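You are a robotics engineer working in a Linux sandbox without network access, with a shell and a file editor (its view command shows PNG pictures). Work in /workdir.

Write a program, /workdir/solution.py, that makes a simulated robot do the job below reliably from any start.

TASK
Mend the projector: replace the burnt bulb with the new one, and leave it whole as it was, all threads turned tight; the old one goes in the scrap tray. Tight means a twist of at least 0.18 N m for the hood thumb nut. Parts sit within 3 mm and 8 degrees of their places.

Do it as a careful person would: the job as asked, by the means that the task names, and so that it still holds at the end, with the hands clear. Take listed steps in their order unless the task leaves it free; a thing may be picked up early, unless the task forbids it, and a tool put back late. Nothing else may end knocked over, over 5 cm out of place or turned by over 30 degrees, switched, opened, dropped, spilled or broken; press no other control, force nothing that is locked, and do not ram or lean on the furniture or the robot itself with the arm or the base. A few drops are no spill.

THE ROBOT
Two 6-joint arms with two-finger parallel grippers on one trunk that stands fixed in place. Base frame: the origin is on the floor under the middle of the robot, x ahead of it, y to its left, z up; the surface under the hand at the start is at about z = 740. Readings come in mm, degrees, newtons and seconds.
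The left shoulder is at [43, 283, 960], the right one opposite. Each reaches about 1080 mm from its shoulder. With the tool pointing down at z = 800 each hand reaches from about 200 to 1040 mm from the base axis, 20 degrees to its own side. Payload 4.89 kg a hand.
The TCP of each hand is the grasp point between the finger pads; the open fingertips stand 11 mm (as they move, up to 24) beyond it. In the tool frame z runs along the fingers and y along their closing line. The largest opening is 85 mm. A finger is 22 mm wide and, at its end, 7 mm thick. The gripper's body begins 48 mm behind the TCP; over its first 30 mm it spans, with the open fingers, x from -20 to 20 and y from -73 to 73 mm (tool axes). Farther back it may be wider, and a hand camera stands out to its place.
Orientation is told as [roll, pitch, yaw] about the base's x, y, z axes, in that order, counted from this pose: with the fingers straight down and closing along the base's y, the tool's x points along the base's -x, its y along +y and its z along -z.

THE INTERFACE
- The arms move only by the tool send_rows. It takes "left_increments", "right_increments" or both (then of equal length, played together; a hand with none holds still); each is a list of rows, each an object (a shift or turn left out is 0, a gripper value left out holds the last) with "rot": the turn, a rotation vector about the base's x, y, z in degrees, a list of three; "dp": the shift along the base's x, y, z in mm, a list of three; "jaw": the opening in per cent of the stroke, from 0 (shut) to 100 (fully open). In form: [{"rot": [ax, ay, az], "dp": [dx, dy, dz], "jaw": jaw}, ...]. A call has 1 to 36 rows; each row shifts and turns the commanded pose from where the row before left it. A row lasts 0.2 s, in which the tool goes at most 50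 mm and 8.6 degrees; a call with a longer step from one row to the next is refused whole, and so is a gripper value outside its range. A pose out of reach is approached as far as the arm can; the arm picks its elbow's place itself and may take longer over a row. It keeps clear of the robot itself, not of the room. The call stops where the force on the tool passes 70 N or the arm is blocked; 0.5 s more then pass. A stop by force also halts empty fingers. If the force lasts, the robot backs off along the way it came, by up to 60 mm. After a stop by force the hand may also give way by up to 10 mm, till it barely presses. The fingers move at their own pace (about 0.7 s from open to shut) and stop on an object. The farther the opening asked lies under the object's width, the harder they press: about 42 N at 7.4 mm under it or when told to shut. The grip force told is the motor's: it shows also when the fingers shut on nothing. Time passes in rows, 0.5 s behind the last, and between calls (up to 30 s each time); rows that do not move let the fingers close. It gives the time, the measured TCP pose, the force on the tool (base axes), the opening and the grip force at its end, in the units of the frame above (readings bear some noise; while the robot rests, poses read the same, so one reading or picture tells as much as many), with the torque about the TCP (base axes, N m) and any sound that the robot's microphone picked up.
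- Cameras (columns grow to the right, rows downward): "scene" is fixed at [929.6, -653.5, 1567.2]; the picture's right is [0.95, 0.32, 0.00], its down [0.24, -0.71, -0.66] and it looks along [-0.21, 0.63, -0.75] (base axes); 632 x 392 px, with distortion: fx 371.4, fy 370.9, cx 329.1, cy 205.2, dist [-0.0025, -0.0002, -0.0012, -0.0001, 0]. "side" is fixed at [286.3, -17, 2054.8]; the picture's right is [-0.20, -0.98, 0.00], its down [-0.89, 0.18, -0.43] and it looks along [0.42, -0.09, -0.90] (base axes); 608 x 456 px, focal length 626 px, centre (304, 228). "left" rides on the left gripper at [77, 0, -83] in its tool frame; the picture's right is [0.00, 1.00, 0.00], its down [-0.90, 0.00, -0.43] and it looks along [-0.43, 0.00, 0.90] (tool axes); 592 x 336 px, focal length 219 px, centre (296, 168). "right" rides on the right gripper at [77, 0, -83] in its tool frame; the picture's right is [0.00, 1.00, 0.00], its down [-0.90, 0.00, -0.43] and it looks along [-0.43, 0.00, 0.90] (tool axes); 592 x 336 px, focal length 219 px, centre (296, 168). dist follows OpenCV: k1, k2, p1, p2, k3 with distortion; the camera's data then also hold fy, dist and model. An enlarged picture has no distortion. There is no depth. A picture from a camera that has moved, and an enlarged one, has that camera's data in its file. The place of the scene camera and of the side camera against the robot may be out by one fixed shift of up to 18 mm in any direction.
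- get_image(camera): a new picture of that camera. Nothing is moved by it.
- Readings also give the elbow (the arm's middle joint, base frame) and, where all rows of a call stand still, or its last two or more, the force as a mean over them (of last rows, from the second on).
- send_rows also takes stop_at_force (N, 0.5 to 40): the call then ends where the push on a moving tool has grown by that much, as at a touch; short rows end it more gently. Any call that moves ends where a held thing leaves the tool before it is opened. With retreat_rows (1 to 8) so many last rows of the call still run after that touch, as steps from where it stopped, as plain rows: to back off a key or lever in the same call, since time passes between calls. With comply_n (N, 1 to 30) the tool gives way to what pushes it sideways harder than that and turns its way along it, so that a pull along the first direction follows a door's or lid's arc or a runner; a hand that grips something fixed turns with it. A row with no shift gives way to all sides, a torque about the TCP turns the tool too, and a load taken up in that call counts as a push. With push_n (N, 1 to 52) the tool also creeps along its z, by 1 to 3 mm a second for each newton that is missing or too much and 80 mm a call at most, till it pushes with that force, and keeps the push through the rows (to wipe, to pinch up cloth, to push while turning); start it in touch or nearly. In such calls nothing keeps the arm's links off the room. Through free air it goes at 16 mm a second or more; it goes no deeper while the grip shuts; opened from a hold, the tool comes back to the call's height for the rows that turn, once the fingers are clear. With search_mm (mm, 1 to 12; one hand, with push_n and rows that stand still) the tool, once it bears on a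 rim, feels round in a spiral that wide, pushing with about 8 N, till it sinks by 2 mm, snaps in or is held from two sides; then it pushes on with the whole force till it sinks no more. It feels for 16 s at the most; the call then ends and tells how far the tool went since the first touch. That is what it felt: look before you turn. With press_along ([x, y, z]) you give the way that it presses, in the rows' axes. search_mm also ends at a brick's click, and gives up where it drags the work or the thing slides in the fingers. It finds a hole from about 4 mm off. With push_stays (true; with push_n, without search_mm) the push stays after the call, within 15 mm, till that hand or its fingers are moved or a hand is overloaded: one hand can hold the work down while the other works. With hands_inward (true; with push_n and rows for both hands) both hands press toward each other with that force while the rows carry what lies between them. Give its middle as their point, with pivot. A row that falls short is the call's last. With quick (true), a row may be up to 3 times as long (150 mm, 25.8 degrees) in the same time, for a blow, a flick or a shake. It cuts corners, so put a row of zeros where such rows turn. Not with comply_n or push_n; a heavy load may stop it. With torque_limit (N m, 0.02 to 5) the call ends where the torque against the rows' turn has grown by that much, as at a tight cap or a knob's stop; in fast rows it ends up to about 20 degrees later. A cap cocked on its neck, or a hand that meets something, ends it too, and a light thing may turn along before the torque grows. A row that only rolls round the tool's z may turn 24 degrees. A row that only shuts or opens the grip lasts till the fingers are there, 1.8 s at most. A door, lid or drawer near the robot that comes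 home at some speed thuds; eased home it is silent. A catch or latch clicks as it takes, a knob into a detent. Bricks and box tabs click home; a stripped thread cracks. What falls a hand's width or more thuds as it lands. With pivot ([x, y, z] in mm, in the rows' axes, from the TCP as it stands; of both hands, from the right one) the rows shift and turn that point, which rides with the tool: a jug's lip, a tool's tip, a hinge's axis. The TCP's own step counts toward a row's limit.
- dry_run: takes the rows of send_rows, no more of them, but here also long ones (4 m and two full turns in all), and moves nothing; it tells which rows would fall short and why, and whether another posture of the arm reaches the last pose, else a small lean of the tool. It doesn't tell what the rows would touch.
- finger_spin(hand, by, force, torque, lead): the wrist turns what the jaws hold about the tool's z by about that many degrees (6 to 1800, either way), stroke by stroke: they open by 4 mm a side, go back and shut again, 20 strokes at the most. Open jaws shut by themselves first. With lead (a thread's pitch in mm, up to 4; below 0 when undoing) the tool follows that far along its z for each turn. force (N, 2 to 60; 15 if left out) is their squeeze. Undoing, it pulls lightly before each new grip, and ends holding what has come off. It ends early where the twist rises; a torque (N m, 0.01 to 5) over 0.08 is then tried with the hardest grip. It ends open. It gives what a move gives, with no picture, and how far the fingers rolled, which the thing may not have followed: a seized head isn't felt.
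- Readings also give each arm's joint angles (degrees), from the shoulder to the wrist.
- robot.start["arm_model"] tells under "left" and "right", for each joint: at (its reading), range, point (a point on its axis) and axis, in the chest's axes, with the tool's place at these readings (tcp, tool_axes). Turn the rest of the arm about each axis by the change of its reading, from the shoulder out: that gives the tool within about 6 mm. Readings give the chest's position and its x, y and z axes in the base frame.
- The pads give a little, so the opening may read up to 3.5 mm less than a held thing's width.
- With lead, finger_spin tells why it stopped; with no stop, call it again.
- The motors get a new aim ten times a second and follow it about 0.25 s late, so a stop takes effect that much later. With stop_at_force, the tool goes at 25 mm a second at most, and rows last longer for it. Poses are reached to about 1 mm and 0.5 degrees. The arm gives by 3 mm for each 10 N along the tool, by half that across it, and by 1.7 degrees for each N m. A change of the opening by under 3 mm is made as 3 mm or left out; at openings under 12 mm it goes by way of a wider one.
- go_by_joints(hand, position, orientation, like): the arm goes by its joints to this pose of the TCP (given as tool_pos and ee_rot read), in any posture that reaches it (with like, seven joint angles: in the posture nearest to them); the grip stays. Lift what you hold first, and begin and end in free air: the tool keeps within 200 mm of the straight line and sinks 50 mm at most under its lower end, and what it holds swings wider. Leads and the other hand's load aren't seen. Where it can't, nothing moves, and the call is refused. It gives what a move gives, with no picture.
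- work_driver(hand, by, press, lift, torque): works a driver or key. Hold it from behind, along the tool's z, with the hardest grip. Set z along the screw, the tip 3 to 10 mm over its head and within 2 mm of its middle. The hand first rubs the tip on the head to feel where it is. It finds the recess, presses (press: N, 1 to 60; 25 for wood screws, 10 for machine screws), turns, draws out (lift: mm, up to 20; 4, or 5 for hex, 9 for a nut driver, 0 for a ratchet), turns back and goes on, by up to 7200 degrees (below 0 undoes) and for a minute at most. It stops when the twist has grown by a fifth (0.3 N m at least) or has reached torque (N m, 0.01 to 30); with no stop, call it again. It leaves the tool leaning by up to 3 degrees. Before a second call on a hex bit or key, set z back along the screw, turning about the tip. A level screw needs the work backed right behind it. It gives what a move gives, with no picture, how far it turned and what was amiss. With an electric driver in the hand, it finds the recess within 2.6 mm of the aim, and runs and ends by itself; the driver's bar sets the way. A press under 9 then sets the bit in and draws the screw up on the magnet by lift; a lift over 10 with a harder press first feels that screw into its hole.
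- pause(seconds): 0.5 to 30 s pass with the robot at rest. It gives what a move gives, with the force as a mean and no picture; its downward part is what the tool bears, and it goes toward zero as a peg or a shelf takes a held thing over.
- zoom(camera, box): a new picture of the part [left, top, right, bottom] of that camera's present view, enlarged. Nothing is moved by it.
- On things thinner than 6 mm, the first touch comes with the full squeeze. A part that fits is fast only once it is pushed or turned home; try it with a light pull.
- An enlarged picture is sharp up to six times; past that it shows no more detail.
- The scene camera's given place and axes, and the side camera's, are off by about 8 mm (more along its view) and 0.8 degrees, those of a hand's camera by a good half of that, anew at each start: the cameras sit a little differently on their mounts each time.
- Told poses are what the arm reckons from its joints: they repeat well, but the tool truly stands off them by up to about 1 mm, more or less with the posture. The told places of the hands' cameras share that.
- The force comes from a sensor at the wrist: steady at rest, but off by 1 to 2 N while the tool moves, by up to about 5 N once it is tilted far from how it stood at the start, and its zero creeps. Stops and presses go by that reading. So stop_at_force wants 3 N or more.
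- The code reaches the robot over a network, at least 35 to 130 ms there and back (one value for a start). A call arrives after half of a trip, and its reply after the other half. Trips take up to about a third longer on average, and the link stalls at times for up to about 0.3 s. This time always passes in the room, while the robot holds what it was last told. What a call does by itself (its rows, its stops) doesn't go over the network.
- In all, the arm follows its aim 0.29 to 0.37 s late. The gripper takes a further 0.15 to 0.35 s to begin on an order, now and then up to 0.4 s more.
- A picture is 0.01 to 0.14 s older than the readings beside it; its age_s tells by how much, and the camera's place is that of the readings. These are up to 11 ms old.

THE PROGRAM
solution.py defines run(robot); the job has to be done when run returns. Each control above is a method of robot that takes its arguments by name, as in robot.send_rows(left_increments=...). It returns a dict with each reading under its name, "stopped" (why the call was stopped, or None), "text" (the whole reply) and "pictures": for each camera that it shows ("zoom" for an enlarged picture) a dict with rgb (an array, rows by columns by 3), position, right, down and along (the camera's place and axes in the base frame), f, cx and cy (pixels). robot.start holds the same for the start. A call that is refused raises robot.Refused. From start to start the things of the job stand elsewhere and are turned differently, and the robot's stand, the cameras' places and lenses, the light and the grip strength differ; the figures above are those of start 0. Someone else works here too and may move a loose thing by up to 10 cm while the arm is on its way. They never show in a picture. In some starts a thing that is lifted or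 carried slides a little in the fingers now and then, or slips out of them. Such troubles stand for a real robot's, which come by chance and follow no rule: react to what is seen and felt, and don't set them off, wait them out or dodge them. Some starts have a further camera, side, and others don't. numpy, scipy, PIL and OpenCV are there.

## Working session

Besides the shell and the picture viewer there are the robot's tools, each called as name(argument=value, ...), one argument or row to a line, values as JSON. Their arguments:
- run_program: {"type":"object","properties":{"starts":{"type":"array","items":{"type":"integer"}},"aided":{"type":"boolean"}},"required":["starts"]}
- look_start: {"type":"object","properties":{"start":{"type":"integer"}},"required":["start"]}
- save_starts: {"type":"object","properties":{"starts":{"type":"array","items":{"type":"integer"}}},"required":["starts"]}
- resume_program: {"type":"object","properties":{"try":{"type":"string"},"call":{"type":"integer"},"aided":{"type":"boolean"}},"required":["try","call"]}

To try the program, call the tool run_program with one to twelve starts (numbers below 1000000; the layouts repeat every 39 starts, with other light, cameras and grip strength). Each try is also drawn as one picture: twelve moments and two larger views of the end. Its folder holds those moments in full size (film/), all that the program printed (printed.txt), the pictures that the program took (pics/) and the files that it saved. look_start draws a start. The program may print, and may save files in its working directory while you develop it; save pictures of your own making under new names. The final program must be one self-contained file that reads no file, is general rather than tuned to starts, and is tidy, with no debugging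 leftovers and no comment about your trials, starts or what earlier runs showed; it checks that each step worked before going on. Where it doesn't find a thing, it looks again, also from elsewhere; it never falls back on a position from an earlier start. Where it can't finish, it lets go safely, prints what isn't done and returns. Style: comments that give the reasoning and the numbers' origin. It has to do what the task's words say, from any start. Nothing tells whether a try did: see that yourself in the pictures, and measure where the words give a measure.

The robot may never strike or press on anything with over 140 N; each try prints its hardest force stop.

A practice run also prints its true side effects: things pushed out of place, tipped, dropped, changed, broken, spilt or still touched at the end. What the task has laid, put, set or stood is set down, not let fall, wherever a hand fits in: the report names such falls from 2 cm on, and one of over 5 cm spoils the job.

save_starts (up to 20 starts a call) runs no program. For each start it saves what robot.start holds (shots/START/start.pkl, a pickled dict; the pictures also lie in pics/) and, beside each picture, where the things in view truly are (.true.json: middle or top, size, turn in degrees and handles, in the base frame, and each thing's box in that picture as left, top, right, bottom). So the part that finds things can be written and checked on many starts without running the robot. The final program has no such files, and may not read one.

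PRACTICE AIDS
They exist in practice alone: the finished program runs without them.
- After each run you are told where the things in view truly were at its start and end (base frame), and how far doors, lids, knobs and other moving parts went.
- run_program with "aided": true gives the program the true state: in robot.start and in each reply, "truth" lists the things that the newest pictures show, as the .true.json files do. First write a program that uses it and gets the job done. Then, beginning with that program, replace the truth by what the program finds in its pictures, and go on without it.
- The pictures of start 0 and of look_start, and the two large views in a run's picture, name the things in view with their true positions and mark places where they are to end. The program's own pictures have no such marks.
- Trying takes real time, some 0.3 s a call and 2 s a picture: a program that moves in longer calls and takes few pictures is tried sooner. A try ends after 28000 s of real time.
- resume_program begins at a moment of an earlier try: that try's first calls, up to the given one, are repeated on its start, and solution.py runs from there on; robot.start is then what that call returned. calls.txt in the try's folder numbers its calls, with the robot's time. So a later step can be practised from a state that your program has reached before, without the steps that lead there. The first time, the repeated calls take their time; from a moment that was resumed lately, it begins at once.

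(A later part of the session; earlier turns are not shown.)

run_program(
  starts=[234,236,237,239,240,241,243,244,245,247,251,253],
  aided=true,
)

```text
start 234: the program ran to its end; ended at 1274 s after 542 calls; force stops 0; side effects: none; picture: runs/022_start234/film.png
truly, at the start (base frame, mm): lamp hood middle [830.0, 52.0, 830.0], turned -90.0 degrees; new bulb middle [671.0, -256.0, 752.0], turned -125.0 degrees; hood thumb nut middle [854.0, 106.0, 876.0], turned -90.0 degrees; hood thumb nut middle [806.0, -2.0, 876.0], turned -90.0 degrees; scrap tray top [950.0, -316.0, 744.0], turned -68.0 degrees
truly, at the end (base frame, mm): lamp chimney middle [830.0, 52.0, 812.0], turned -89.0 degrees; lamp hood middle [830.0, 53.0, 830.0], turned -90.0 degrees; new bulb middle [830.0, 52.0, 806.0], turned -120.0 degrees; hood thumb nut middle [854.0, 106.0, 876.0], turned 17.0 degrees; hood thumb nut middle [806.0, -2.0, 876.0], turned 17.0 degrees; burnt bulb middle [945.0, -313.0, 757.0], turned 171.0 degrees; scrap tray top [950.0, -316.0, 744.0], turned -68.0 degrees
347:DROP hood [831.  52. 939.] | 354:!the hood slipped out of the fingers. | 603:DROP burnt bulb [724. -35. 921.] | 610:!the burnt bulb slipped out of the fingers. | 673:DROP burnt bulb [ 867. -198.  886.] | 680:!the burnt bulb slipped out of the fingers. | 1090:T 0.31 N m. | 1235:T 0.39 N m. | 1274:OK

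start 236: the program ran to its end; ended at 1288 s after 561 calls; force stops 0; side effects: none; picture: runs/022_start236/film.png
truly, at the start (base frame, mm): lamp hood middle [830.0, 152.0, 830.0], turned -90.0 degrees; new bulb middle [670.0, 15.0, 752.0], turned 66.0 degrees; hood thumb nut middle [854.0, 206.0, 876.0], turned -90.0 degrees; hood thumb nut middle [806.0, 98.0, 876.0], turned -90.0 degrees; scrap tray top [858.0, -272.0, 744.0], turned -61.0 degrees
truly, at the end (base frame, mm): lamp hood middle [830.0, 152.0, 830.0], turned -90.0 degrees; new bulb middle [830.0, 152.0, 806.0], turned -119.0 degrees; hood thumb nut middle [854.0, 206.0, 876.0], turned 16.0 degrees; hood thumb nut middle [806.0, 98.0, 876.0], turned 19.0 degrees; burnt bulb middle [860.0, -273.0, 756.0], turned 87.0 degrees; scrap tray top [858.0, -272.0, 744.0], turned -61.0 degrees
401:DROP chimney [830. 152. 872.] | 408:!the chimney slipped out of the fingers. | 448:DROP chimney [831. 153. 862.] | 455:!the chimney slipped out of the fingers. | 507:DROP chimney [790. 460. 885.] | 514:!the chimney slipped out of the fingers. | 855:!the hood is not where it was. | 1098:T 0.33 N m. | 1248:T 0.33 N m. | 1288:OK

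start 237: the program ran to its end; ended at 1330 s after 606 calls; force stops 0; side effects: none; picture: runs/022_start237/film.png
truly, at the start (base frame, mm): lamp hood middle [830.0, 252.0, 830.0], turned -90.0 degrees; new bulb middle [784.0, -122.0, 752.0], turned -83.0 degrees; hood thumb nut middle [854.0, 306.0, 876.0], turned -90.0 degrees; hood thumb nut middle [806.0, 198.0, 876.0], turned -90.0 degrees; scrap tray top [954.0, -152.0, 744.0], turned -92.0 degrees; projector body middle [830.0, 190.0, 809.0], turned -90.0 degrees
truly, at the end (base frame, mm): lamp hood middle [830.0, 251.0, 830.0], turned -90.0 degrees; new bulb middle [830.0, 252.0, 806.0], turned 60.0 degrees; hood thumb nut middle [854.0, 306.0, 876.0], turned 21.0 degrees; hood thumb nut middle [806.0, 198.0, 876.0], turned 17.0 degrees; burnt bulb middle [953.0, -147.0, 757.0], turned 103.0 degrees; scrap tray top [954.0, -152.0, 744.0], turned -92.0 degrees
196:DROP thumb nut [832. 423. 900.] | 203:!the thumb nut slipped out of the fingers. | 326:!the thumb nut slipped out of the fingers. | 451:DROP burnt bulb [745. 231. 851.] | 458:!the burnt bulb slipped out of the fingers. | 493:!the burnt bulb is not where it was. | 548:DROP burnt bulb [831. -30. 864.] | 555:!the burnt bulb slipped out of the fingers. | 1052:T 0.34 N m. | 1131:!the thumb nut is not where it was. | 1291:T 0.28 N m. | 1330:OK

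start 239: the program ran to its end; ended at 1295 s after 588 calls; force stops 0; side effects: none; picture: runs/022_start239/film.png
truly, at the start (base frame, mm): lamp hood middle [830.0, 102.0, 830.0], turned -90.0 degrees; new bulb middle [693.0, 38.0, 752.0], turned -135.0 degrees; hood thumb nut middle [854.0, 156.0, 876.0], turned -90.0 degrees; hood thumb nut middle [806.0, 48.0, 876.0], turned -90.0 degrees; scrap tray top [836.0, -230.0, 744.0], turned -118.0 degrees; scrap tray middle [836.0, -230.0, 754.0], turned -118.0 degrees
truly, at the end (base frame, mm): lamp chimney middle [831.0, 102.0, 812.0], turned -90.0 degrees; lamp hood middle [830.0, 102.0, 830.0], turned -90.0 degrees; new bulb middle [830.0, 102.0, 806.0], turned 91.0 degrees; hood thumb nut middle [854.0, 156.0, 876.0], turned 76.0 degrees; hood thumb nut middle [806.0, 48.0, 876.0], turned 25.0 degrees; burnt bulb middle [840.0, -230.0, 756.0], turned 94.0 degrees; scrap tray top [836.0, -230.0, 744.0], turned -118.0 degrees
192:DROP thumb nut [847. 184. 900.] | 199:!the thumb nut slipped out of the fingers. | 443:DROP burnt bulb [800. 101. 850.] | 449:!the burnt bulb slipped out of the fingers. | 495:DROP burnt bulb [799. 101. 856.] | 502:!the burnt bulb slipped out of the fingers. | 547:!the burnt bulb is not between the fingers. | 1046:T 0.32 N m. | 1256:T 0.37 N m. | 1295:OK

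start 240: the program ran to its end; ended at 1374 s after 569 calls; force stops 0; side effects: none; picture: runs/022_start240/film.png
truly, at the start (base frame, mm): lamp hood middle [780.0, 252.0, 830.0], turned -90.0 degrees; new bulb middle [712.0, -53.0, 752.0], turned -95.0 degrees; hood thumb nut middle [804.0, 306.0, 876.0], turned -90.0 degrees; hood thumb nut middle [756.0, 198.0, 876.0], turned -90.0 degrees; scrap tray top [846.0, -167.0, 744.0], turned -56.0 degrees; projector body middle [780.0, 190.0, 809.0], turned -90.0 degrees
truly, at the end (base frame, mm): lamp chimney middle [780.0, 251.0, 812.0], turned -90.0 degrees; lamp hood middle [779.0, 253.0, 830.0], turned -90.0 degrees; new bulb middle [780.0, 252.0, 806.0], turned 104.0 degrees; hood thumb nut middle [804.0, 306.0, 876.0], turned 16.0 degrees; hood thumb nut middle [756.0, 198.0, 876.0], turned 17.0 degrees; burnt bulb middle [840.0, -168.0, 757.0], turned 96.0 degrees; scrap tray top [846.0, -167.0, 744.0], turned -56.0 degrees
353:DROP hood [780. 252. 920.] | 360:!the hood slipped out of the fingers. | 659:DROP burnt bulb [714. -32. 864.] | 665:!the burnt bulb slipped out of the fingers. | 737:DROP burnt bulb [ 844. -169.  787.] | 744:!the burnt bulb slipped out of the fingers. | 799:!the new bulb is not where it was. | 1187:T 0.31 N m. | 1334:T 0.31 N m. | 1374:OK

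start 241: the program ran to its end; ended at 1337 s after 567 calls; force stops 0; side effects: none; picture: runs/022_start241/film.png
truly, at the start (base frame, mm): lamp hood middle [730.0, 202.0, 830.0], turned -90.0 degrees; new bulb middle [534.0, -56.0, 752.0], turned 100.0 degrees; hood thumb nut middle [754.0, 256.0, 876.0], turned -90.0 degrees; hood thumb nut middle [706.0, 148.0, 876.0], turned -90.0 degrees; scrap tray top [728.0, -233.0, 744.0], turned -126.0 degrees; scrap tray middle [728.0, -233.0, 754.0], turned -126.0 degrees; projector body middle [730.0, 140.0, 809.0], turned -90.0 degrees
truly, at the end (base frame, mm): lamp chimney middle [731.0, 202.0, 812.0], turned -90.0 degrees; lamp hood middle [730.0, 202.0, 830.0], turned -90.0 degrees; new bulb middle [730.0, 202.0, 806.0], turned -30.0 degrees; hood thumb nut middle [754.0, 256.0, 876.0], turned 23.0 degrees; hood thumb nut middle [706.0, 148.0, 876.0], turned 64.0 degrees; burnt bulb middle [729.0, -231.0, 757.0], turned -126.0 degrees; scrap tray top [728.0, -233.0, 744.0], turned -126.0 degrees
315:DROP thumb nut [613. 151. 901.] | 322:!the thumb nut slipped out of the fingers. | 356:DROP hood [730. 202. 905.] | 363:!the hood slipped out of the fingers. | 456:DROP hood [730. 202. 921.] | 464:!the hood slipped out of the fingers. | 722:!the new bulb is not where it was. | 1158:T 0.32 N m. | 1299:T 0.28 N m. | 1336:OK

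start 243: the program ran to its end; ended at 1313 s after 597 calls; force stops 0; side effects: none; picture: runs/022_start243/film.png
truly, at the start (base frame, mm): lamp hood middle [880.0, 152.0, 830.0], turned -90.0 degrees; new bulb middle [910.0, -94.0, 752.0], turned -162.0 degrees; hood thumb nut middle [904.0, 206.0, 876.0], turned -90.0 degrees; hood thumb nut middle [856.0, 98.0, 876.0], turned -90.0 degrees; scrap tray top [877.0, -252.0, 744.0], turned -84.0 degrees; scrap tray middle [877.0, -252.0, 754.0], turned -84.0 degrees
truly, at the end (base frame, mm): lamp chimney middle [880.0, 152.0, 812.0], turned -92.0 degrees; lamp hood middle [880.0, 152.0, 830.0], turned -90.0 degrees; new bulb middle [880.0, 152.0, 806.0], turned -100.0 degrees; hood thumb nut middle [904.0, 206.0, 876.0], turned -107.0 degrees; hood thumb nut middle [856.0, 98.0, 876.0], turned 29.0 degrees; burnt bulb middle [878.0, -249.0, 756.0], turned -84.0 degrees; scrap tray top [877.0, -252.0, 744.0], turned -84.0 degrees
209:DROP thumb nut [871. 261. 901.] | 217:!the thumb nut slipped out of the fingers. | 417:DROP chimney [881. 151. 846.] | 425:!the chimney slipped out of the fingers. | 647:DROP new bulb [679. -39. 786.] | 654:!the new bulb slipped out of the fingers. | 1044:T 0.35 N m. | 1274:T 0.37 N m. | 1313:OK

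start 244: the program ran to its end; ended at 1289 s after 571 calls; force stops 0; side effects: pj burnt was dropped, not set down; picture: runs/022_start244/film.png
truly, at the start (base frame, mm): lamp hood middle [730.0, 52.0, 830.0], turned -90.0 degrees; new bulb middle [624.0, -194.0, 752.0], turned -84.0 degrees; hood thumb nut middle [754.0, 106.0, 876.0], turned -90.0 degrees; hood thumb nut middle [706.0, -2.0, 876.0], turned -90.0 degrees; scrap tray top [894.0, -256.0, 744.0], turned -106.0 degrees; projector body middle [730.0, -10.0, 809.0], turned -90.0 degrees; scrap tray middle [894.0, -256.0, 754.0], turned -106.0 degrees
truly, at the end (base frame, mm): lamp chimney middle [730.0, 52.0, 812.0], turned -90.0 degrees; lamp hood middle [730.0, 52.0, 830.0], turned -90.0 degrees; new bulb middle [730.0, 52.0, 806.0], turned -87.0 degrees; hood thumb nut middle [754.0, 106.0, 876.0], turned 25.0 degrees; hood thumb nut middle [706.0, -2.0, 876.0], turned 22.0 degrees; burnt bulb middle [856.0, -244.0, 756.0], turned 165.0 degrees; scrap tray top [894.0, -256.0, 744.0], turned -106.0 degrees
511:DROP burnt bulb [ 851. -241.  884.] | 518:!the burnt bulb slipped out of the fingers. | 533:!the right hand has no free way. | 575:DROP new bulb [ 612. -188.  790.] | 582:!the new bulb slipped out of the fingers. | 647:!the new bulb slipped out of the fingers. | 707:DROP new bulb [ 574. -174.  788.] | 714:!the new bulb slipped out of the fingers. | 1098:T 0.29 N m. | 1250:T 0.29 N m. | 1289:OK

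start 245: the program ran to its end; ended at 1330 s after 570 calls; force stops 0; side effects: none; picture: runs/022_start245/film.png
truly, at the start (base frame, mm): lamp hood middle [780.0, 52.0, 830.0], turned -90.0 degrees; new bulb middle [895.0, -237.0, 752.0], turned 11.0 degrees; hood thumb nut middle [804.0, 106.0, 876.0], turned -90.0 degrees; hood thumb nut middle [756.0, -2.0, 876.0], turned -90.0 degrees; scrap tray top [772.0, -370.0, 744.0], turned -68.0 degrees; scrap tray middle [772.0, -370.0, 754.0], turned -68.0 degrees; projector body middle [780.0, -10.0, 809.0], turned -90.0 degrees
truly, at the end (base frame, mm): lamp chimney middle [779.0, 52.0, 812.0], turned -90.0 degrees; lamp hood middle [780.0, 52.0, 830.0], turned -90.0 degrees; new bulb middle [780.0, 52.0, 806.0], turned -179.0 degrees; hood thumb nut middle [803.0, 106.0, 876.0], turned 22.0 degrees; hood thumb nut middle [756.0, -2.0, 876.0], turned 2.0 degrees; burnt bulb middle [793.0, -374.0, 756.0], turned 132.0 degrees; scrap tray top [772.0, -370.0, 744.0], turned -68.0 degrees
317:DROP thumb nut [620.  -0. 761.] | 323:!the thumb nut came down on something. | 358:DROP hood [688. 115. 951.] | 365:!the hood slipped out of the fingers. | 636:DROP burnt bulb [ 749. -340.  804.] | 643:!the burnt bulb slipped out of the fingers. | 702:!the new bulb is not where it was. | 1143:T 0.32 N m. | 1292:T 0.29 N m. | 1330:OK

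start 247: the program ran to its end; ended at 1296 s after 552 calls; force stops 0; side effects: none; picture: runs/022_start247/film.png
truly, at the start (base frame, mm): lamp hood middle [780.0, 102.0, 830.0], turned -90.0 degrees; new bulb middle [891.0, -164.0, 752.0], turned -140.0 degrees; hood thumb nut middle [804.0, 156.0, 876.0], turned -90.0 degrees; hood thumb nut middle [756.0, 48.0, 876.0], turned -90.0 degrees; scrap tray top [681.0, -226.0, 744.0], turned -34.0 degrees; scrap tray middle [681.0, -226.0, 754.0], turned -34.0 degrees
truly, at the end (base frame, mm): lamp chimney middle [780.0, 102.0, 812.0], turned -90.0 degrees; lamp hood middle [780.0, 103.0, 830.0], turned -90.0 degrees; new bulb middle [780.0, 102.0, 806.0], turned -135.0 degrees; hood thumb nut middle [804.0, 156.0, 876.0], turned 14.0 degrees; hood thumb nut middle [756.0, 48.0, 876.0], turned 22.0 degrees; burnt bulb middle [703.0, -222.0, 757.0], turned -122.0 degrees; scrap tray top [681.0, -226.0, 744.0], turned -34.0 degrees
418:DROP chimney [780. 103. 831.] | 516:DROP burnt bulb [ 680. -225.  841.] | 523:!the burnt bulb slipped out of the fingers. | 761:DROP hood [696. 177. 949.] | 768:!the hood slipped out of the fingers. | 1114:T 0.29 N m. | 1258:T 0.36 N m. | 1296:OK

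start 251: the program ran to its end; ended at 936 s after 369 calls; force stops 0; side effects: pj burnt was dropped, not set down; picture: runs/022_start251/film.png
truly, at the start (base frame, mm): lamp hood middle [880.0, 102.0, 830.0], turned -90.0 degrees; new bulb middle [757.0, -63.0, 752.0], turned -27.0 degrees; hood thumb nut middle [904.0, 156.0, 876.0], turned -90.0 degrees; hood thumb nut middle [856.0, 48.0, 876.0], turned -90.0 degrees; scrap tray top [868.0, -330.0, 744.0], turned -89.0 degrees
truly, at the end (base frame, mm): 
202:DROP thumb nut [900. 162. 901.] | 208:!the thumb nut slipped out of the fingers. | 247:!the thumb nut is not between the fingers. | 432:DROP hood [828. 165. 951.] | 440:!the hood slipped out of the fingers. | 653:DROP burnt bulb [881. 101. 892.] | 660:!the burnt bulb slipped out of the fingers. | 665:!no hand can get at the burnt bulb. | 665:!no hand can get at the burnt bulb. | 665:!no hand can get at the burnt bulb. | 665:!no hand can get at the burnt bulb. | 798:!the burnt bulb is not between the fingers. | 798:!no hand can get at the burnt bulb. | 871:!no hand can get at the burnt bulb. | 920:!no hand can get at the burnt bulb. | 936:Not done, not in its final place: burnt bulb, new bulb, chimney, hood, thumb nut, thumb nut.

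start 253: the program ran to its end; ended at 1287 s after 584 calls; force stops 0; side effects: none; picture: runs/022_start253/film.png
truly, at the start (base frame, mm): lamp hood middle [830.0, 202.0, 830.0], turned -90.0 degrees; new bulb middle [694.0, 65.0, 752.0], turned 111.0 degrees; hood thumb nut middle [854.0, 256.0, 876.0], turned -90.0 degrees; hood thumb nut middle [806.0, 148.0, 876.0], turned -90.0 degrees; scrap tray top [823.0, -166.0, 744.0], turned 61.0 degrees
truly, at the end (base frame, mm): lamp chimney middle [830.0, 202.0, 812.0], turned -105.0 degrees; lamp hood middle [829.0, 202.0, 830.0], turned -90.0 degrees; new bulb middle [830.0, 202.0, 806.0], turned -141.0 degrees; hood thumb nut middle [854.0, 256.0, 876.0], turned 164.0 degrees; hood thumb nut middle [806.0, 148.0, 876.0], turned 17.0 degrees; burnt bulb middle [824.0, -164.0, 757.0], turned -119.0 degrees; scrap tray top [823.0, -166.0, 744.0], turned 61.0 degrees
196:DROP thumb nut [848. 292. 900.] | 202:!the thumb nut slipped out of the fingers. | 417:DROP chimney [831. 202. 839.] | 424:!the chimney slipped out of the fingers. | 560:DROP burnt bulb [ 825. -164.  786.] | 567:!the burnt bulb slipped out of the fingers. | 610:!the new bulb is not where it was. | 1062:T 0.28 N m. | 1248:T 0.31 N m. | 1287:OK
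```

```bash
cd /workdir && cat dev/build.sh && wc -l dev/src/*.py && cat dev/src/00_head.py dev/src/10_geometry.py dev/src/20_shapes.py
```

```text
#!/bin/bash
cd /workdir; cat dev/src/[0-8]*.py > solution.py
[ "$1" = final ] || cat dev/wrap.py $1 >> solution.py
python3 -m py_compile solution.py && wc -l solution.py
   10 dev/src/00_head.py
  214 dev/src/10_geometry.py
  255 dev/src/20_shapes.py
  211 dev/src/30_vision.py
  170 dev/src/40_arm.py
  416 dev/src/50_bench.py
  183 dev/src/60_hands.py
  288 dev/src/70_job.py
 1747 total
"""Mends the slide projector: the burnt bulb is replaced and laid in the scrap tray.

The order is the leaflet's.  Both thumb nuts, the hood and the glass chimney come off
and are stood on the table; the burnt bulb is pulled out and scrapped; the new one is
stood up, taken from above and pressed in till it snaps; then chimney, hood and nuts
go back, and the nuts are turned tight.

Everything is found with the two hand cameras, which are first calibrated on their own
fingers.  A part is looked at before it is gripped, in the fingers, and after it is let go.
"""
import collections
import copy

import cv2
import numpy as np
from scipy.spatial.transform import Rotation

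# ------------------------------------------------------------------------------
# Geometry.  Poses are 4 x 4 matrices (or stacks of them), in mm and degrees.
# ------------------------------------------------------------------------------

X, Y, Z = np.eye(3)
inv, norm = np.linalg.inv, np.linalg.norm


def shift(offset):
    offset = np.asarray(offset, float)
    pose = np.tile(np.eye(4), offset.shape[:-1] + (1, 1))
    pose[..., :3, 3] = offset
    return pose


def turn(axis, degrees=1.0):
    vector = np.asarray(degrees, float)[..., None] * axis
    pose = shift(0 * vector)
    matrix = Rotation.from_rotvec(vector.reshape(-1, 3), degrees=True).as_matrix()
    pose[..., :3, :3] = matrix.reshape(vector.shape + (3,))
    return pose


def motion(by):
    """The pose of three shifts and a rotation vector."""
    return shift(by[..., :3]) @ turn(by[..., 3:])


def put(pose, points):
    """Rows of points given in the frame `pose`, told in the frame that it stands in."""
    return points @ np.swapaxes(pose[..., :3, :3], -1, -2) + pose[..., None, :3, 3]


def place(pose):
    return pose[..., :3, 3]


def axis_of(pose):
    return pose[..., :3, 2]


def about(point, rotation):
    return shift(point) @ rotation @ shift(-np.asarray(point))


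def rotation_between(start, end):
    return Rotation.from_matrix(end[:3, :3] @ start[:3, :3].T).as_rotvec(degrees=True)


def bearing(vector):
    return np.degrees(np.arctan2(vector[..., 1], vector[..., 0]))


def wrap(degrees):
    return (degrees + 180) % 360 - 180


def angle_between(a, b):
    return np.degrees(np.arctan2(norm(np.cross(a, b), axis=-1), (a * b).sum(-1)))


def tilt_of(pose):
    return angle_between(axis_of(pose), Z)


def unit(vector):
    return vector / (norm(vector, axis=-1, keepdims=True) + 1e-12)


def swing(a, b):
    """The shortest turn that brings direction a to direction b."""
    return turn(unit(np.cross(a, b)), angle_between(a, b))


def circle(count):
    """So many level directions, evenly spread."""
    angles = np.arange(count) * 2 * np.pi / count
    return np.outer(np.cos(angles), X) + np.outer(np.sin(angles), Y)


def around(reach, step):
    """Values `step` apart that cover -reach to reach, with 0 among them."""
    count = np.ceil(reach / step)
    return step * np.arange(-count, count + 1)


def grid(*axes):
    return np.stack(np.meshgrid(*axes, indexing="ij"), -1).reshape(-1, len(axes)).astype(float)


class Shape:
    """Model of a rigid thing, for seeing it and for keeping clear of it.

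    It has solids (boxes and upright cylinders), points on its sharp edges,
    points on the profile of its round walls, and spots of known colour.
    """

    def __init__(self, step, slack=0.4):
        self.step = step  # spacing of the first grid of a search for it, mm
        self.slack = slack  # how far its true edges may lie from these, mm
        self.solids = []
        self.edges = np.zeros((0, 6))  # point, tangent
        self.walls = np.zeros((0, 2))  # radius, z
        self.domes = []
        self.spots = np.zeros((0, 4))  # point, index of the colour

    def solid(self, low, high, rounded=False):
        low, high = np.array(low, float), np.array(high, float)
        self.solids.append(((low + high) / 2, abs(high - low) / 2, rounded))

    def line(self, *corners):
        for a, b in zip(np.array(corners[:-1], float), np.array(corners[1:], float)):
            count = max(3, round(norm(b - a) / (0.6 * self.step)))
            share = (np.arange(count)[:, None] + 0.5) / count
            tangents = np.tile((b - a) / norm(b - a), (count, 1))
            self.edges = np.vstack([self.edges, np.c_[a + share * (b - a), tangents]])

    def rectangle(self, x0, x1, y0, y1, z):
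        self.line((x0, y0, z), (x1, y0, z), (x1, y1, z), (x0, y1, z), (x0, y0, z))

    def ring(self, radius, z, at=(0, 0)):
        outward = circle(max(12, round(2 * np.pi * radius / (0.6 * self.step))))
        self.edges = np.vstack([self.edges, np.c_[np.r_[at, z] + radius * outward, np.cross(Z, outward)]])

    def cylinder(self, radius, low, high, colour=None):
        self.solid((-radius, -radius, low), (radius, radius, high), rounded=True)
        heights = np.arange(low + 1, high - 0.5, 0.6 * self.step)
        self.walls = np.vstack([self.walls, grid([radius], heights)])
        if colour:
            self.paint_ring(colour, radius, (low + high) / 2)

    def dome(self, radius, low, high):
        """A top that is rounded off with the radius high - low."""
        size = high - low
        self.domes.append((radius, low, size))
        inner = radius - 0.3 * size
        self.solid((-inner, -inner, low), (inner, inner, high - 0.3 * size), rounded=True)

    def paint(self, colour, points):
        index = np.full(len(points), list(COLOURS).index(colour))
        self.spots = np.vstack([self.spots, np.c_[points, index]])

    def paint_ring(self, colour, radius, z):
        self.paint(colour, z * Z + radius * circle(10))

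    def outline(self, eye):
        """Points and tangents of the edges and contours, and which of them show from eye."""
        edges = np.broadcast_to(self.edges, eye.shape[:-2] + self.edges.shape)
        pieces = [(edges[..., :3], edges[..., 3:], np.ones(edges.shape[:-1], bool))]
        # A contour lies where the surface's normal is square to the line of sight.
        radius, z = np.tile(self.walls, (2, 1)).T
        cos = radius / (norm(eye[..., :2], axis=-1) + 1e-6)
        angle = np.radians(bearing(eye)) + np.repeat([1, -1], len(self.walls)) * np.arccos(cos.clip(max=1))
        points = np.stack([radius * np.cos(angle), radius * np.sin(angle), z + 0 * cos], -1)
        pieces.append((points, 0 * points + Z, cos < 1))
        for radius, low, size in self.domes:
            sight = eye - low * Z
            sin = (radius / norm(sight, axis=-1, keepdims=True)).clip(max=1)
            normals = put(swing(Z, sight[..., 0, :]), np.sqrt(1 - sin ** 2) * circle(48) + sin * Z)
            points = low * Z + size * normals + (radius - size) * unit(normals * (X + Y))
            pieces.append((points, unit(np.cross(normals, sight)), normals[..., 2] > 0))
        points, tangents, real = [np.concatenate(column, eye.ndim - 2) for column in zip(*pieces)]
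        return points, tangents, real & ~self.hides(points, eye)

    def hides(self, points, eye, grown=-0.1):
        """Which points have a solid between them and the eye; shrunk, so that its own skin shows."""
        sight = eye - points + 1e-9
        hidden = np.zeros(sight.shape[:-1], bool)
        for middle, half, rounded in self.solids:
            start, half = points - middle, half + grown
            a, b = (-half - start) / sight, (half - start) / sight
            near, far = np.minimum(a, b), np.maximum(a, b)
            enter = np.maximum(np.maximum(near[..., 0], near[..., 1]), near[..., 2].clip(min=0))
            leave = np.minimum(np.minimum(far[..., 0], far[..., 1]), far[..., 2].clip(max=1))
            hit = enter < leave
            if rounded:
                start, way = start[..., :2], sight[..., :2]
                nearest = np.clip(-(start * way).sum(-1) / (way * way).sum(-1), enter, leave)
                hit &= norm(start + nearest[..., None] * way, axis=-1) < half[0]
            hidden |= hit
        return hidden

    def distance(self, points):
        """How far each point is from the nearest solid (0 inside one)."""
        least = np.full(points.shape[:-1], np.inf)
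        for middle, half, rounded in self.solids:
            out = abs(points - middle)
            if rounded:
                out[..., 0], out[..., 1] = norm(out[..., :2], axis=-1), 0
            least = np.minimum(least, norm((out - half).clip(min=0), axis=-1))
        return least

    def spacing(self):
        """Steps of a search: three shifts, and three turns that move its ends about as far."""
        return np.repeat([self.step, np.degrees(2 * self.step / np.ptp(self.edges[:, :3], axis=0).max())], 3)

    def skin(self, step):
        """Points all over the solids, at most about `step` apart."""
        points = []
        for middle, half, rounded in self.solids:
            cube = grid(*[np.linspace(-1, 1, 2 * int(np.ceil(h / step)) + 1) for h in half])
            cube = cube[abs(cube).max(1) == 1]
            if rounded:
                cube[:, :2] /= norm(cube[:, :2], axis=1, keepdims=True).clip(min=1)
            points.append(middle + half * cube)
        return np.vstack(points)


# ------------------------------------------------------------------------------
# What the things look like.  Sizes were measured on the parts in close pictures.
# Each thing's z is its axis, counted from its foot.
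# ------------------------------------------------------------------------------

def ramp(value, none, full):
    return np.clip((value - none) / (full - none), 0, 1)


# Each camera's colours are scaled so that the table comes out as WOOD.  How well a pixel then
# suits a colour is judged from its brightness, log(red / blue) and log(red / green).
WOOD = np.array([146.0, 123.0, 72.0])
COLOURS = {
    "wood": lambda light, warm, red: ramp(abs(warm - 0.75), 0.2, 0.12) * ramp(abs(red - 0.17), 0.12, 0.07),
    "brass": lambda light, warm, red: ramp(warm, 0.84, 1.0) * ramp(red, 0.6, 0.45),
    "red": lambda light, warm, red: ramp(red, 0.4, 0.6) * ramp(warm - red, 0.7, 0.45),
    "blue": lambda light, warm, red: ramp(warm, 0.05, -0.35),
    "slate": lambda light, warm, red: ramp(warm, 0.3, 0.05) * ramp(light, 150, 125),
    "black": lambda light, warm, red: ramp(light, 95, 65) * ramp(warm, 0.7, 0.45),
    "soot": lambda light, warm, red: ramp(light, 95, 70) * ramp(warm, 1.1, 0.7),  # it mirrors the table
    "white": lambda light, warm, red: ramp(light, 70, 100) * ramp(abs(warm), 0.55, 0.4),
    "grey": lambda light, warm, red: ramp(abs(warm), 0.66, 0.56),  # glass on wood, too
    "glass": lambda light, warm, red: ramp(red - 0.29 * warm, -0.04, -0.07),  # greener than wood or slate
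}


def colour_maps(rgb):
    r, g, b = np.moveaxis(np.log(rgb), -1, 0)
    return np.array([suits(rgb.mean(2), r - b, r - g) for suits in COLOURS.values()])


# The projector's own frame: on the table under the socket, the lens towards -y.
DECK, HOOD_FOOT, HOOD_PLATE, STUD_TIP = 32, 33, 127, 139
STUDS = np.array([(-24, -54), (24, 54)])
TRAY_FLOOR, LEAFLET_LEAN = 4, 28.5


def projector_shape():
    shape = Shape(10, slack=0.8)
    shape.solid((-60, -207.5, 10), (60, 83, 27.3))  # the base, up to its rounded edge
    shape.solid((-55, -202, 0), (55, 78, DECK))
    shape.solid((-17.5, -17.5, DECK), (17.5, 17.5, 41.2), rounded=True)  # socket
    shape.solid((-33, -149, DECK), (33, -76, 111.5))  # lens board and bellows
    shape.solid((-22, -202, 56), (22, -149, 100))  # lens
    shape.solid((-70, -88, 55), (70, -82.5, 103))  # slide carrier
    shape.line((-33, -149, 45), (-33, -149, 111.5), (33, -149, 111.5), (33, -149, 45))
    for z in (10, 27.3):
        shape.rectangle(-60, 60, -207.5, 83, z)
    for side, (x, y) in zip((-1, 1), STUDS):
        wall = 75.5 * side  # an end wall of the lamp house
        shape.solid((-41, wall - 3 * side, DECK), (41, wall, 123.5))
        shape.line((-41, wall, DECK), (-41, wall, 123.5), (41, wall, 123.5), (41, wall, DECK))
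        shape.solid((x - 3, y - 3, DECK), (x + 3, y + 3, STUD_TIP), rounded=True)
        shape.rectangle(40 * side, 70 * side, -88, -82.5, 103)
    shape.paint("slate", grid([-53, 53], np.linspace(-195, 70, 8), [DECK]))
    shape.paint("black", grid([-16, 0, 16], [-125, -110, -95], [112]))
    shape.paint("grey", grid([0], [-195, -165], [100]))
    return shape


def stud_shape():
    """The bright threaded end of a stud; z counts from the hood's plate, as a tight nut's does."""
    shape = Shape(1.2)
    shape.cylinder(3.0, 1, 10.5, "white")
    shape.ring(2.0, 12.2)
    shape.paint_ring("white", 1.2, 12.2)
    return shape


def nut_shape():
    shape = Shape(3)
    shape.cylinder(12.95, 7.3, 17, "brass")
    shape.cylinder(7.3, 0, 7.3)
    for radius, z in ((12.95, 17), (12.95, 7.3), (3.3, 17), (7.5, 0), (3.3, 0)):
        shape.ring(radius, z)
    for radius, z in ((9, 17), (10.5, 7.3), (5.2, 0)):
        shape.paint_ring("brass", radius, z)
    return shape


def hood_shape():
    shape = Shape(8)
    shape.solid((-47, -78, 91), (47, 78, 93.7))
    shape.solid((-18, -18, 93.7), (18, 18, 112.5))  # the vent, which serves as the handle
    shape.rectangle(-47, 47, -78.2, 78.2, 93.7)
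    for side, stud in zip((-1, 1), STUDS):
        shape.rectangle(-17.9, 17.9, -17.9, 17.9, 112.5)  # the vent tells which way up it is, so it counts twice
        shape.solid((44 * side, -78, 0), (47 * side, 78, 93.7))
        shape.line((47 * side, 78.2, 93.7), (47 * side, 78.2, 0), (47 * side, -78.2, 0), (47 * side, -78.2, 93.7))
        for x, z in ((47, 73.5), (48.5, 73.5), (48.5, 29.5)):  # its outer ribs tell a wall from the like-sized top
            shape.line((x * side, -54, z), (x * side, 54, z))
        shape.ring(3.9, 93.7, stud)
        shape.paint("slate", grid([36 * side], [-68, -34, 0, 34, 68], [93.7]))
        shape.paint("grey", grid([47 * side], [-66, 0, 66], [12, 82]))
    shape.paint("black", grid([-9, 9], [-9, 9], [112.5]))
    return shape


def closed_projector_shape():
    shape, hood = projector_shape(), hood_shape()
    shape.solids += [(middle + HOOD_FOOT * Z, half, rounded) for middle, half, rounded in hood.solids]
    shape.edges = np.vstack([shape.edges, hood.edges + HOOD_FOOT * np.eye(6)[2]])
    shape.spots = np.vstack([shape.spots, hood.spots + HOOD_FOOT * np.eye(4)[2]])
    return shape


def chimney_shape():
    shape = Shape(5)
    shape.cylinder(21.6, 0, 75.3, "grey")
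    shape.cylinder(21.75, 75.3, 79, "black")
    for radius, z in ((21.6, 0), (21.75, 75.3), (21.75, 79)):
        shape.ring(radius, z)
    for colour, radius, z in (("glass", 21.6, 15), ("glass", 21.6, 58), ("black", 16, 79)):
        shape.paint_ring(colour, radius, z)
    return shape


def bulb_shape(glass, cap):
    shape = Shape(4)
    shape.cylinder(8.5, 1.5, 10.6, "brass")
    shape.cylinder(12.3, 10.6, 20.2, "brass")
    shape.cylinder(12.5, 20.2, 39, glass)
    shape.cylinder(12.5, 39, 58.2, glass)
    shape.dome(12.5, 58.2, 68.3)
    for radius, z in ((7.4, 0.3), (12.3, 10.6), (12.5, 20.2)):
        shape.ring(radius, z)
    if cap != glass:
        shape.ring(12.5, 58.2)
    shape.paint_ring(cap, 11.5, 62)
    shape.paint_ring(cap, 6, 66)
    return shape


def tray_shape():
    shape = Shape(8, slack=1.3)  # its edges are rounded
    for side in (-1, 1):
        shape.solid((61 * side, -53, 0), (64 * side, 53, 26))
        shape.solid((-64, 50 * side, 0), (64, 53 * side, 26))
    shape.solid((-64, -53, 0), (64, 53, TRAY_FLOOR))
    for z in (2, 26):
        shape.rectangle(-64, 64, -53, 53, z)
    shape.paint("red", grid([-54, -18, 18, 54], [-44, 0, 44], [22]))
    return shape


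def leaflet_shape():
    """An A3 sheet that leans back on a stand, whose foot reaches 12 mm ahead of it."""
    shape, table = Shape(16, slack=4), turn(Y, -LEAFLET_LEAN)
    shape.solid((0, -210, 0), (0.2, 210, 298))
    shape.line((0, 210, 0), (0, 210, 298), (0, -210, 298), (0, -210, 0))
    shape.line(*put(table, grid([-12], [-210, 210], [0])))
    shape.paint("white", grid([0], [-198, 198], np.linspace(15, 280, 6)))
    shape.paint("grey", grid([0], np.linspace(-150, 150, 4), [15, 140, 280]))
    shape.paint("wood", put(table, grid([-45, 0, 45], [-235, 235], [0])))
    shape.paint("wood", put(table, grid([-35], np.linspace(-190, 190, 6), [0])))
    return shape


def fingertip(gap):
    """How far the fingertips stand beyond the TCP: the pads swing on links 57 mm long."""
    return np.sqrt(57.15 ** 2 - (gap / 2 - 5.5) ** 2) - 32.85


def finger_shape(gap):
    """The edges of both fingers, in the tool's frame."""
    shape, tip = Shape(2), fingertip(gap)
    for side in (-1, 1):
        def at(x, outward, back):
            return x, side * (gap / 2 + outward), tip - back

        shape.line(at(11, 1.6, 9), at(11, 1.6, 36.4))
        shape.line(at(11, 6.62, 9), at(11, 6.62, 36.4))
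        shape.line(at(-11, 0.07, 9), at(-11, 0.07, 30))
        for _ in range(2):  # the short cross edges alone tell the distance, so they count twice
            shape.line(at(11, 2, 37.43), at(11, 6.6, 37.43))
            shape.line(at(9.5, 1, 1.19), at(9.5, 6, 1.19))
        shape.paint("grey", [at(x, out, back) for x, out in ((11, 1), (11, 5.5), (-4, 0)) for back in (5, 20, 35)])
    return shape


def gripper_blocks(gap):
    """Corners of convex blocks that cover what the hand's own camera sees of the gripper."""
    y, tip = gap / 2, fingertip(gap)
    pad = grid([-11, 11], [y, y + 7], [tip - 38, tip])
    back = grid([-8, 8], [y + 7, y + 14], [tip - 45, tip - 5])
    inner = np.vstack([grid([-17, 17], [y + 1, y + 12], [tip - 42]), grid([-19, 19], [y / 2 + 6, y / 2 + 19], [-45])])
    outer = np.vstack([grid([-13, 13], [y + 12, y + 28], [tip - 46]), grid([-15, 15], [y / 2 + 15, y / 2 + 55], [-45])])
    palm = grid([-20, 20], [0, 20], [-47])
    return [block * [1, side, 1] for block in (pad, back, inner, outer, palm) for side in (-1, 1)]


def gripper_balls(gap):
    """Balls (x, y, z, radius) in the tool's frame that enclose the hand."""
    y, tip = gap / 2, fingertip(max(gap - 10, 0))  # the tips move outward as the fingers shut
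    side = np.vstack([grid([-7, 0, 7], [y + 3.5], tip - np.array([4, 14, 24, 34]), [4]),
                      grid([-4, 4], [y + 9], tip - np.array([11, 22, 33]), [5]),
                      grid([-5, 5], [y + 11, y + 21], [tip - 51], [13]),
                      grid([-4, 4], [y / 2 + 14, y / 2 + 37], [-48], [16]),
                      grid([0], [10, y / 4 + 46], [-69], [21])])
    body = [(0, 0, -108, 42), (0, 0, -150, 46), (0, 0, -195, 48), (0, 0, -242, 60)]
    camera = [(83, 0, -100, 30), (55, 0, -120, 18)]
    block = grid([-42], [-6, 6], [-95, -111], [18])  # opposite the camera
    return np.vstack([side, side * [1, -1, 1, 1], body, camera, block])


DOWN = np.diag([-1.0, 1.0, -1.0, 1.0])  # the tool with its fingers straight down
Grip = collections.namedtuple("Grip", "tool width")  # the tool's pose in the thing's frame; the size between the pads


def grips_across(width, *ways, side=0):
    """Grips from (the tool's angle to the axis, height on the axis, how far the tips go past that point)."""
    return [Grip(turn(Z, side) @ shift(level * Z) @ turn(Y, angle) @ DOWN @ shift((past - fingertip(width)) * Z), width)
            for lean, level, past in ways for angle in {lean, -lean}]


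def grips_along(length, past):
    """Grips on the two ends, for a thing that has rolled up against something."""
    return [Grip(shift(length / 2 * Z) @ turn(X, angle) @ shift((past - fingertip(length)) * Z), length)
            for angle in (90, -90)]


def grips_on_walls():
    """Grips on the lower corners of the hood's walls, 3 mm thick, for when it has tumbled onto its vent."""
    return [Grip(turn(Z, end) @ shift((78, wall, 0)) @ turn(Y, 135) @ DOWN @ turn(Z, roll) @ shift(12 * Z), 3)
            for end, wall, roll in grid((90, -90), (45.5, -45.5), (0, 180))]


class Thing:
    """A thing on the table: its model, the ways in which it can lie, and where it is believed to be.

    tilts, end_tilts: the turns about its y and about its x, from upright, at which it can lie on a flat top.
    rounded: whether it is the same all round its axis.
    seat, lift: its pose on the projector, and how far it must rise to be clear of that.
    """

    def __init__(self, name, shape, height, tilts=(0,), end_tilts=(), rounded=True, grips=(), seat=None, lift=0):
        self.name, self.shape, self.round, self.grips, self.lift = name, shape, rounded, grips, lift
        self.seat = None if seat is None else shift(seat)
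        self.middle = shift(height / 2 * Z)
        self.skin = shape.skin(2 * shape.step)
        self.radius = norm(self.skin - place(self.middle), axis=1).max()
        self.small = self.radius < 60  # a small thing can come to rest on another
        self.spins = turn(Z, np.arange(0, 360, 15 if rounded else 360))
        tipped = turn(np.vstack([np.outer(tilts, Y), np.outer(end_tilts, X)])) @ inv(self.middle)
        lowest = put(tipped, np.vstack([self.skin, 0 * Z, height * Z]))[..., 2].min(1)
        self.rests = shift(-np.outer(lowest, Z)) @ tipped
        self.pose = None
        self.last_seen = None  # its pose when it was lost
        self.mistakes = []  # poses at which it was believed to be and was not
        self.stopovers = []  # places where it was laid down only to be gripped anew

    def centre(self):
        return place(self.pose @ self.middle)
```

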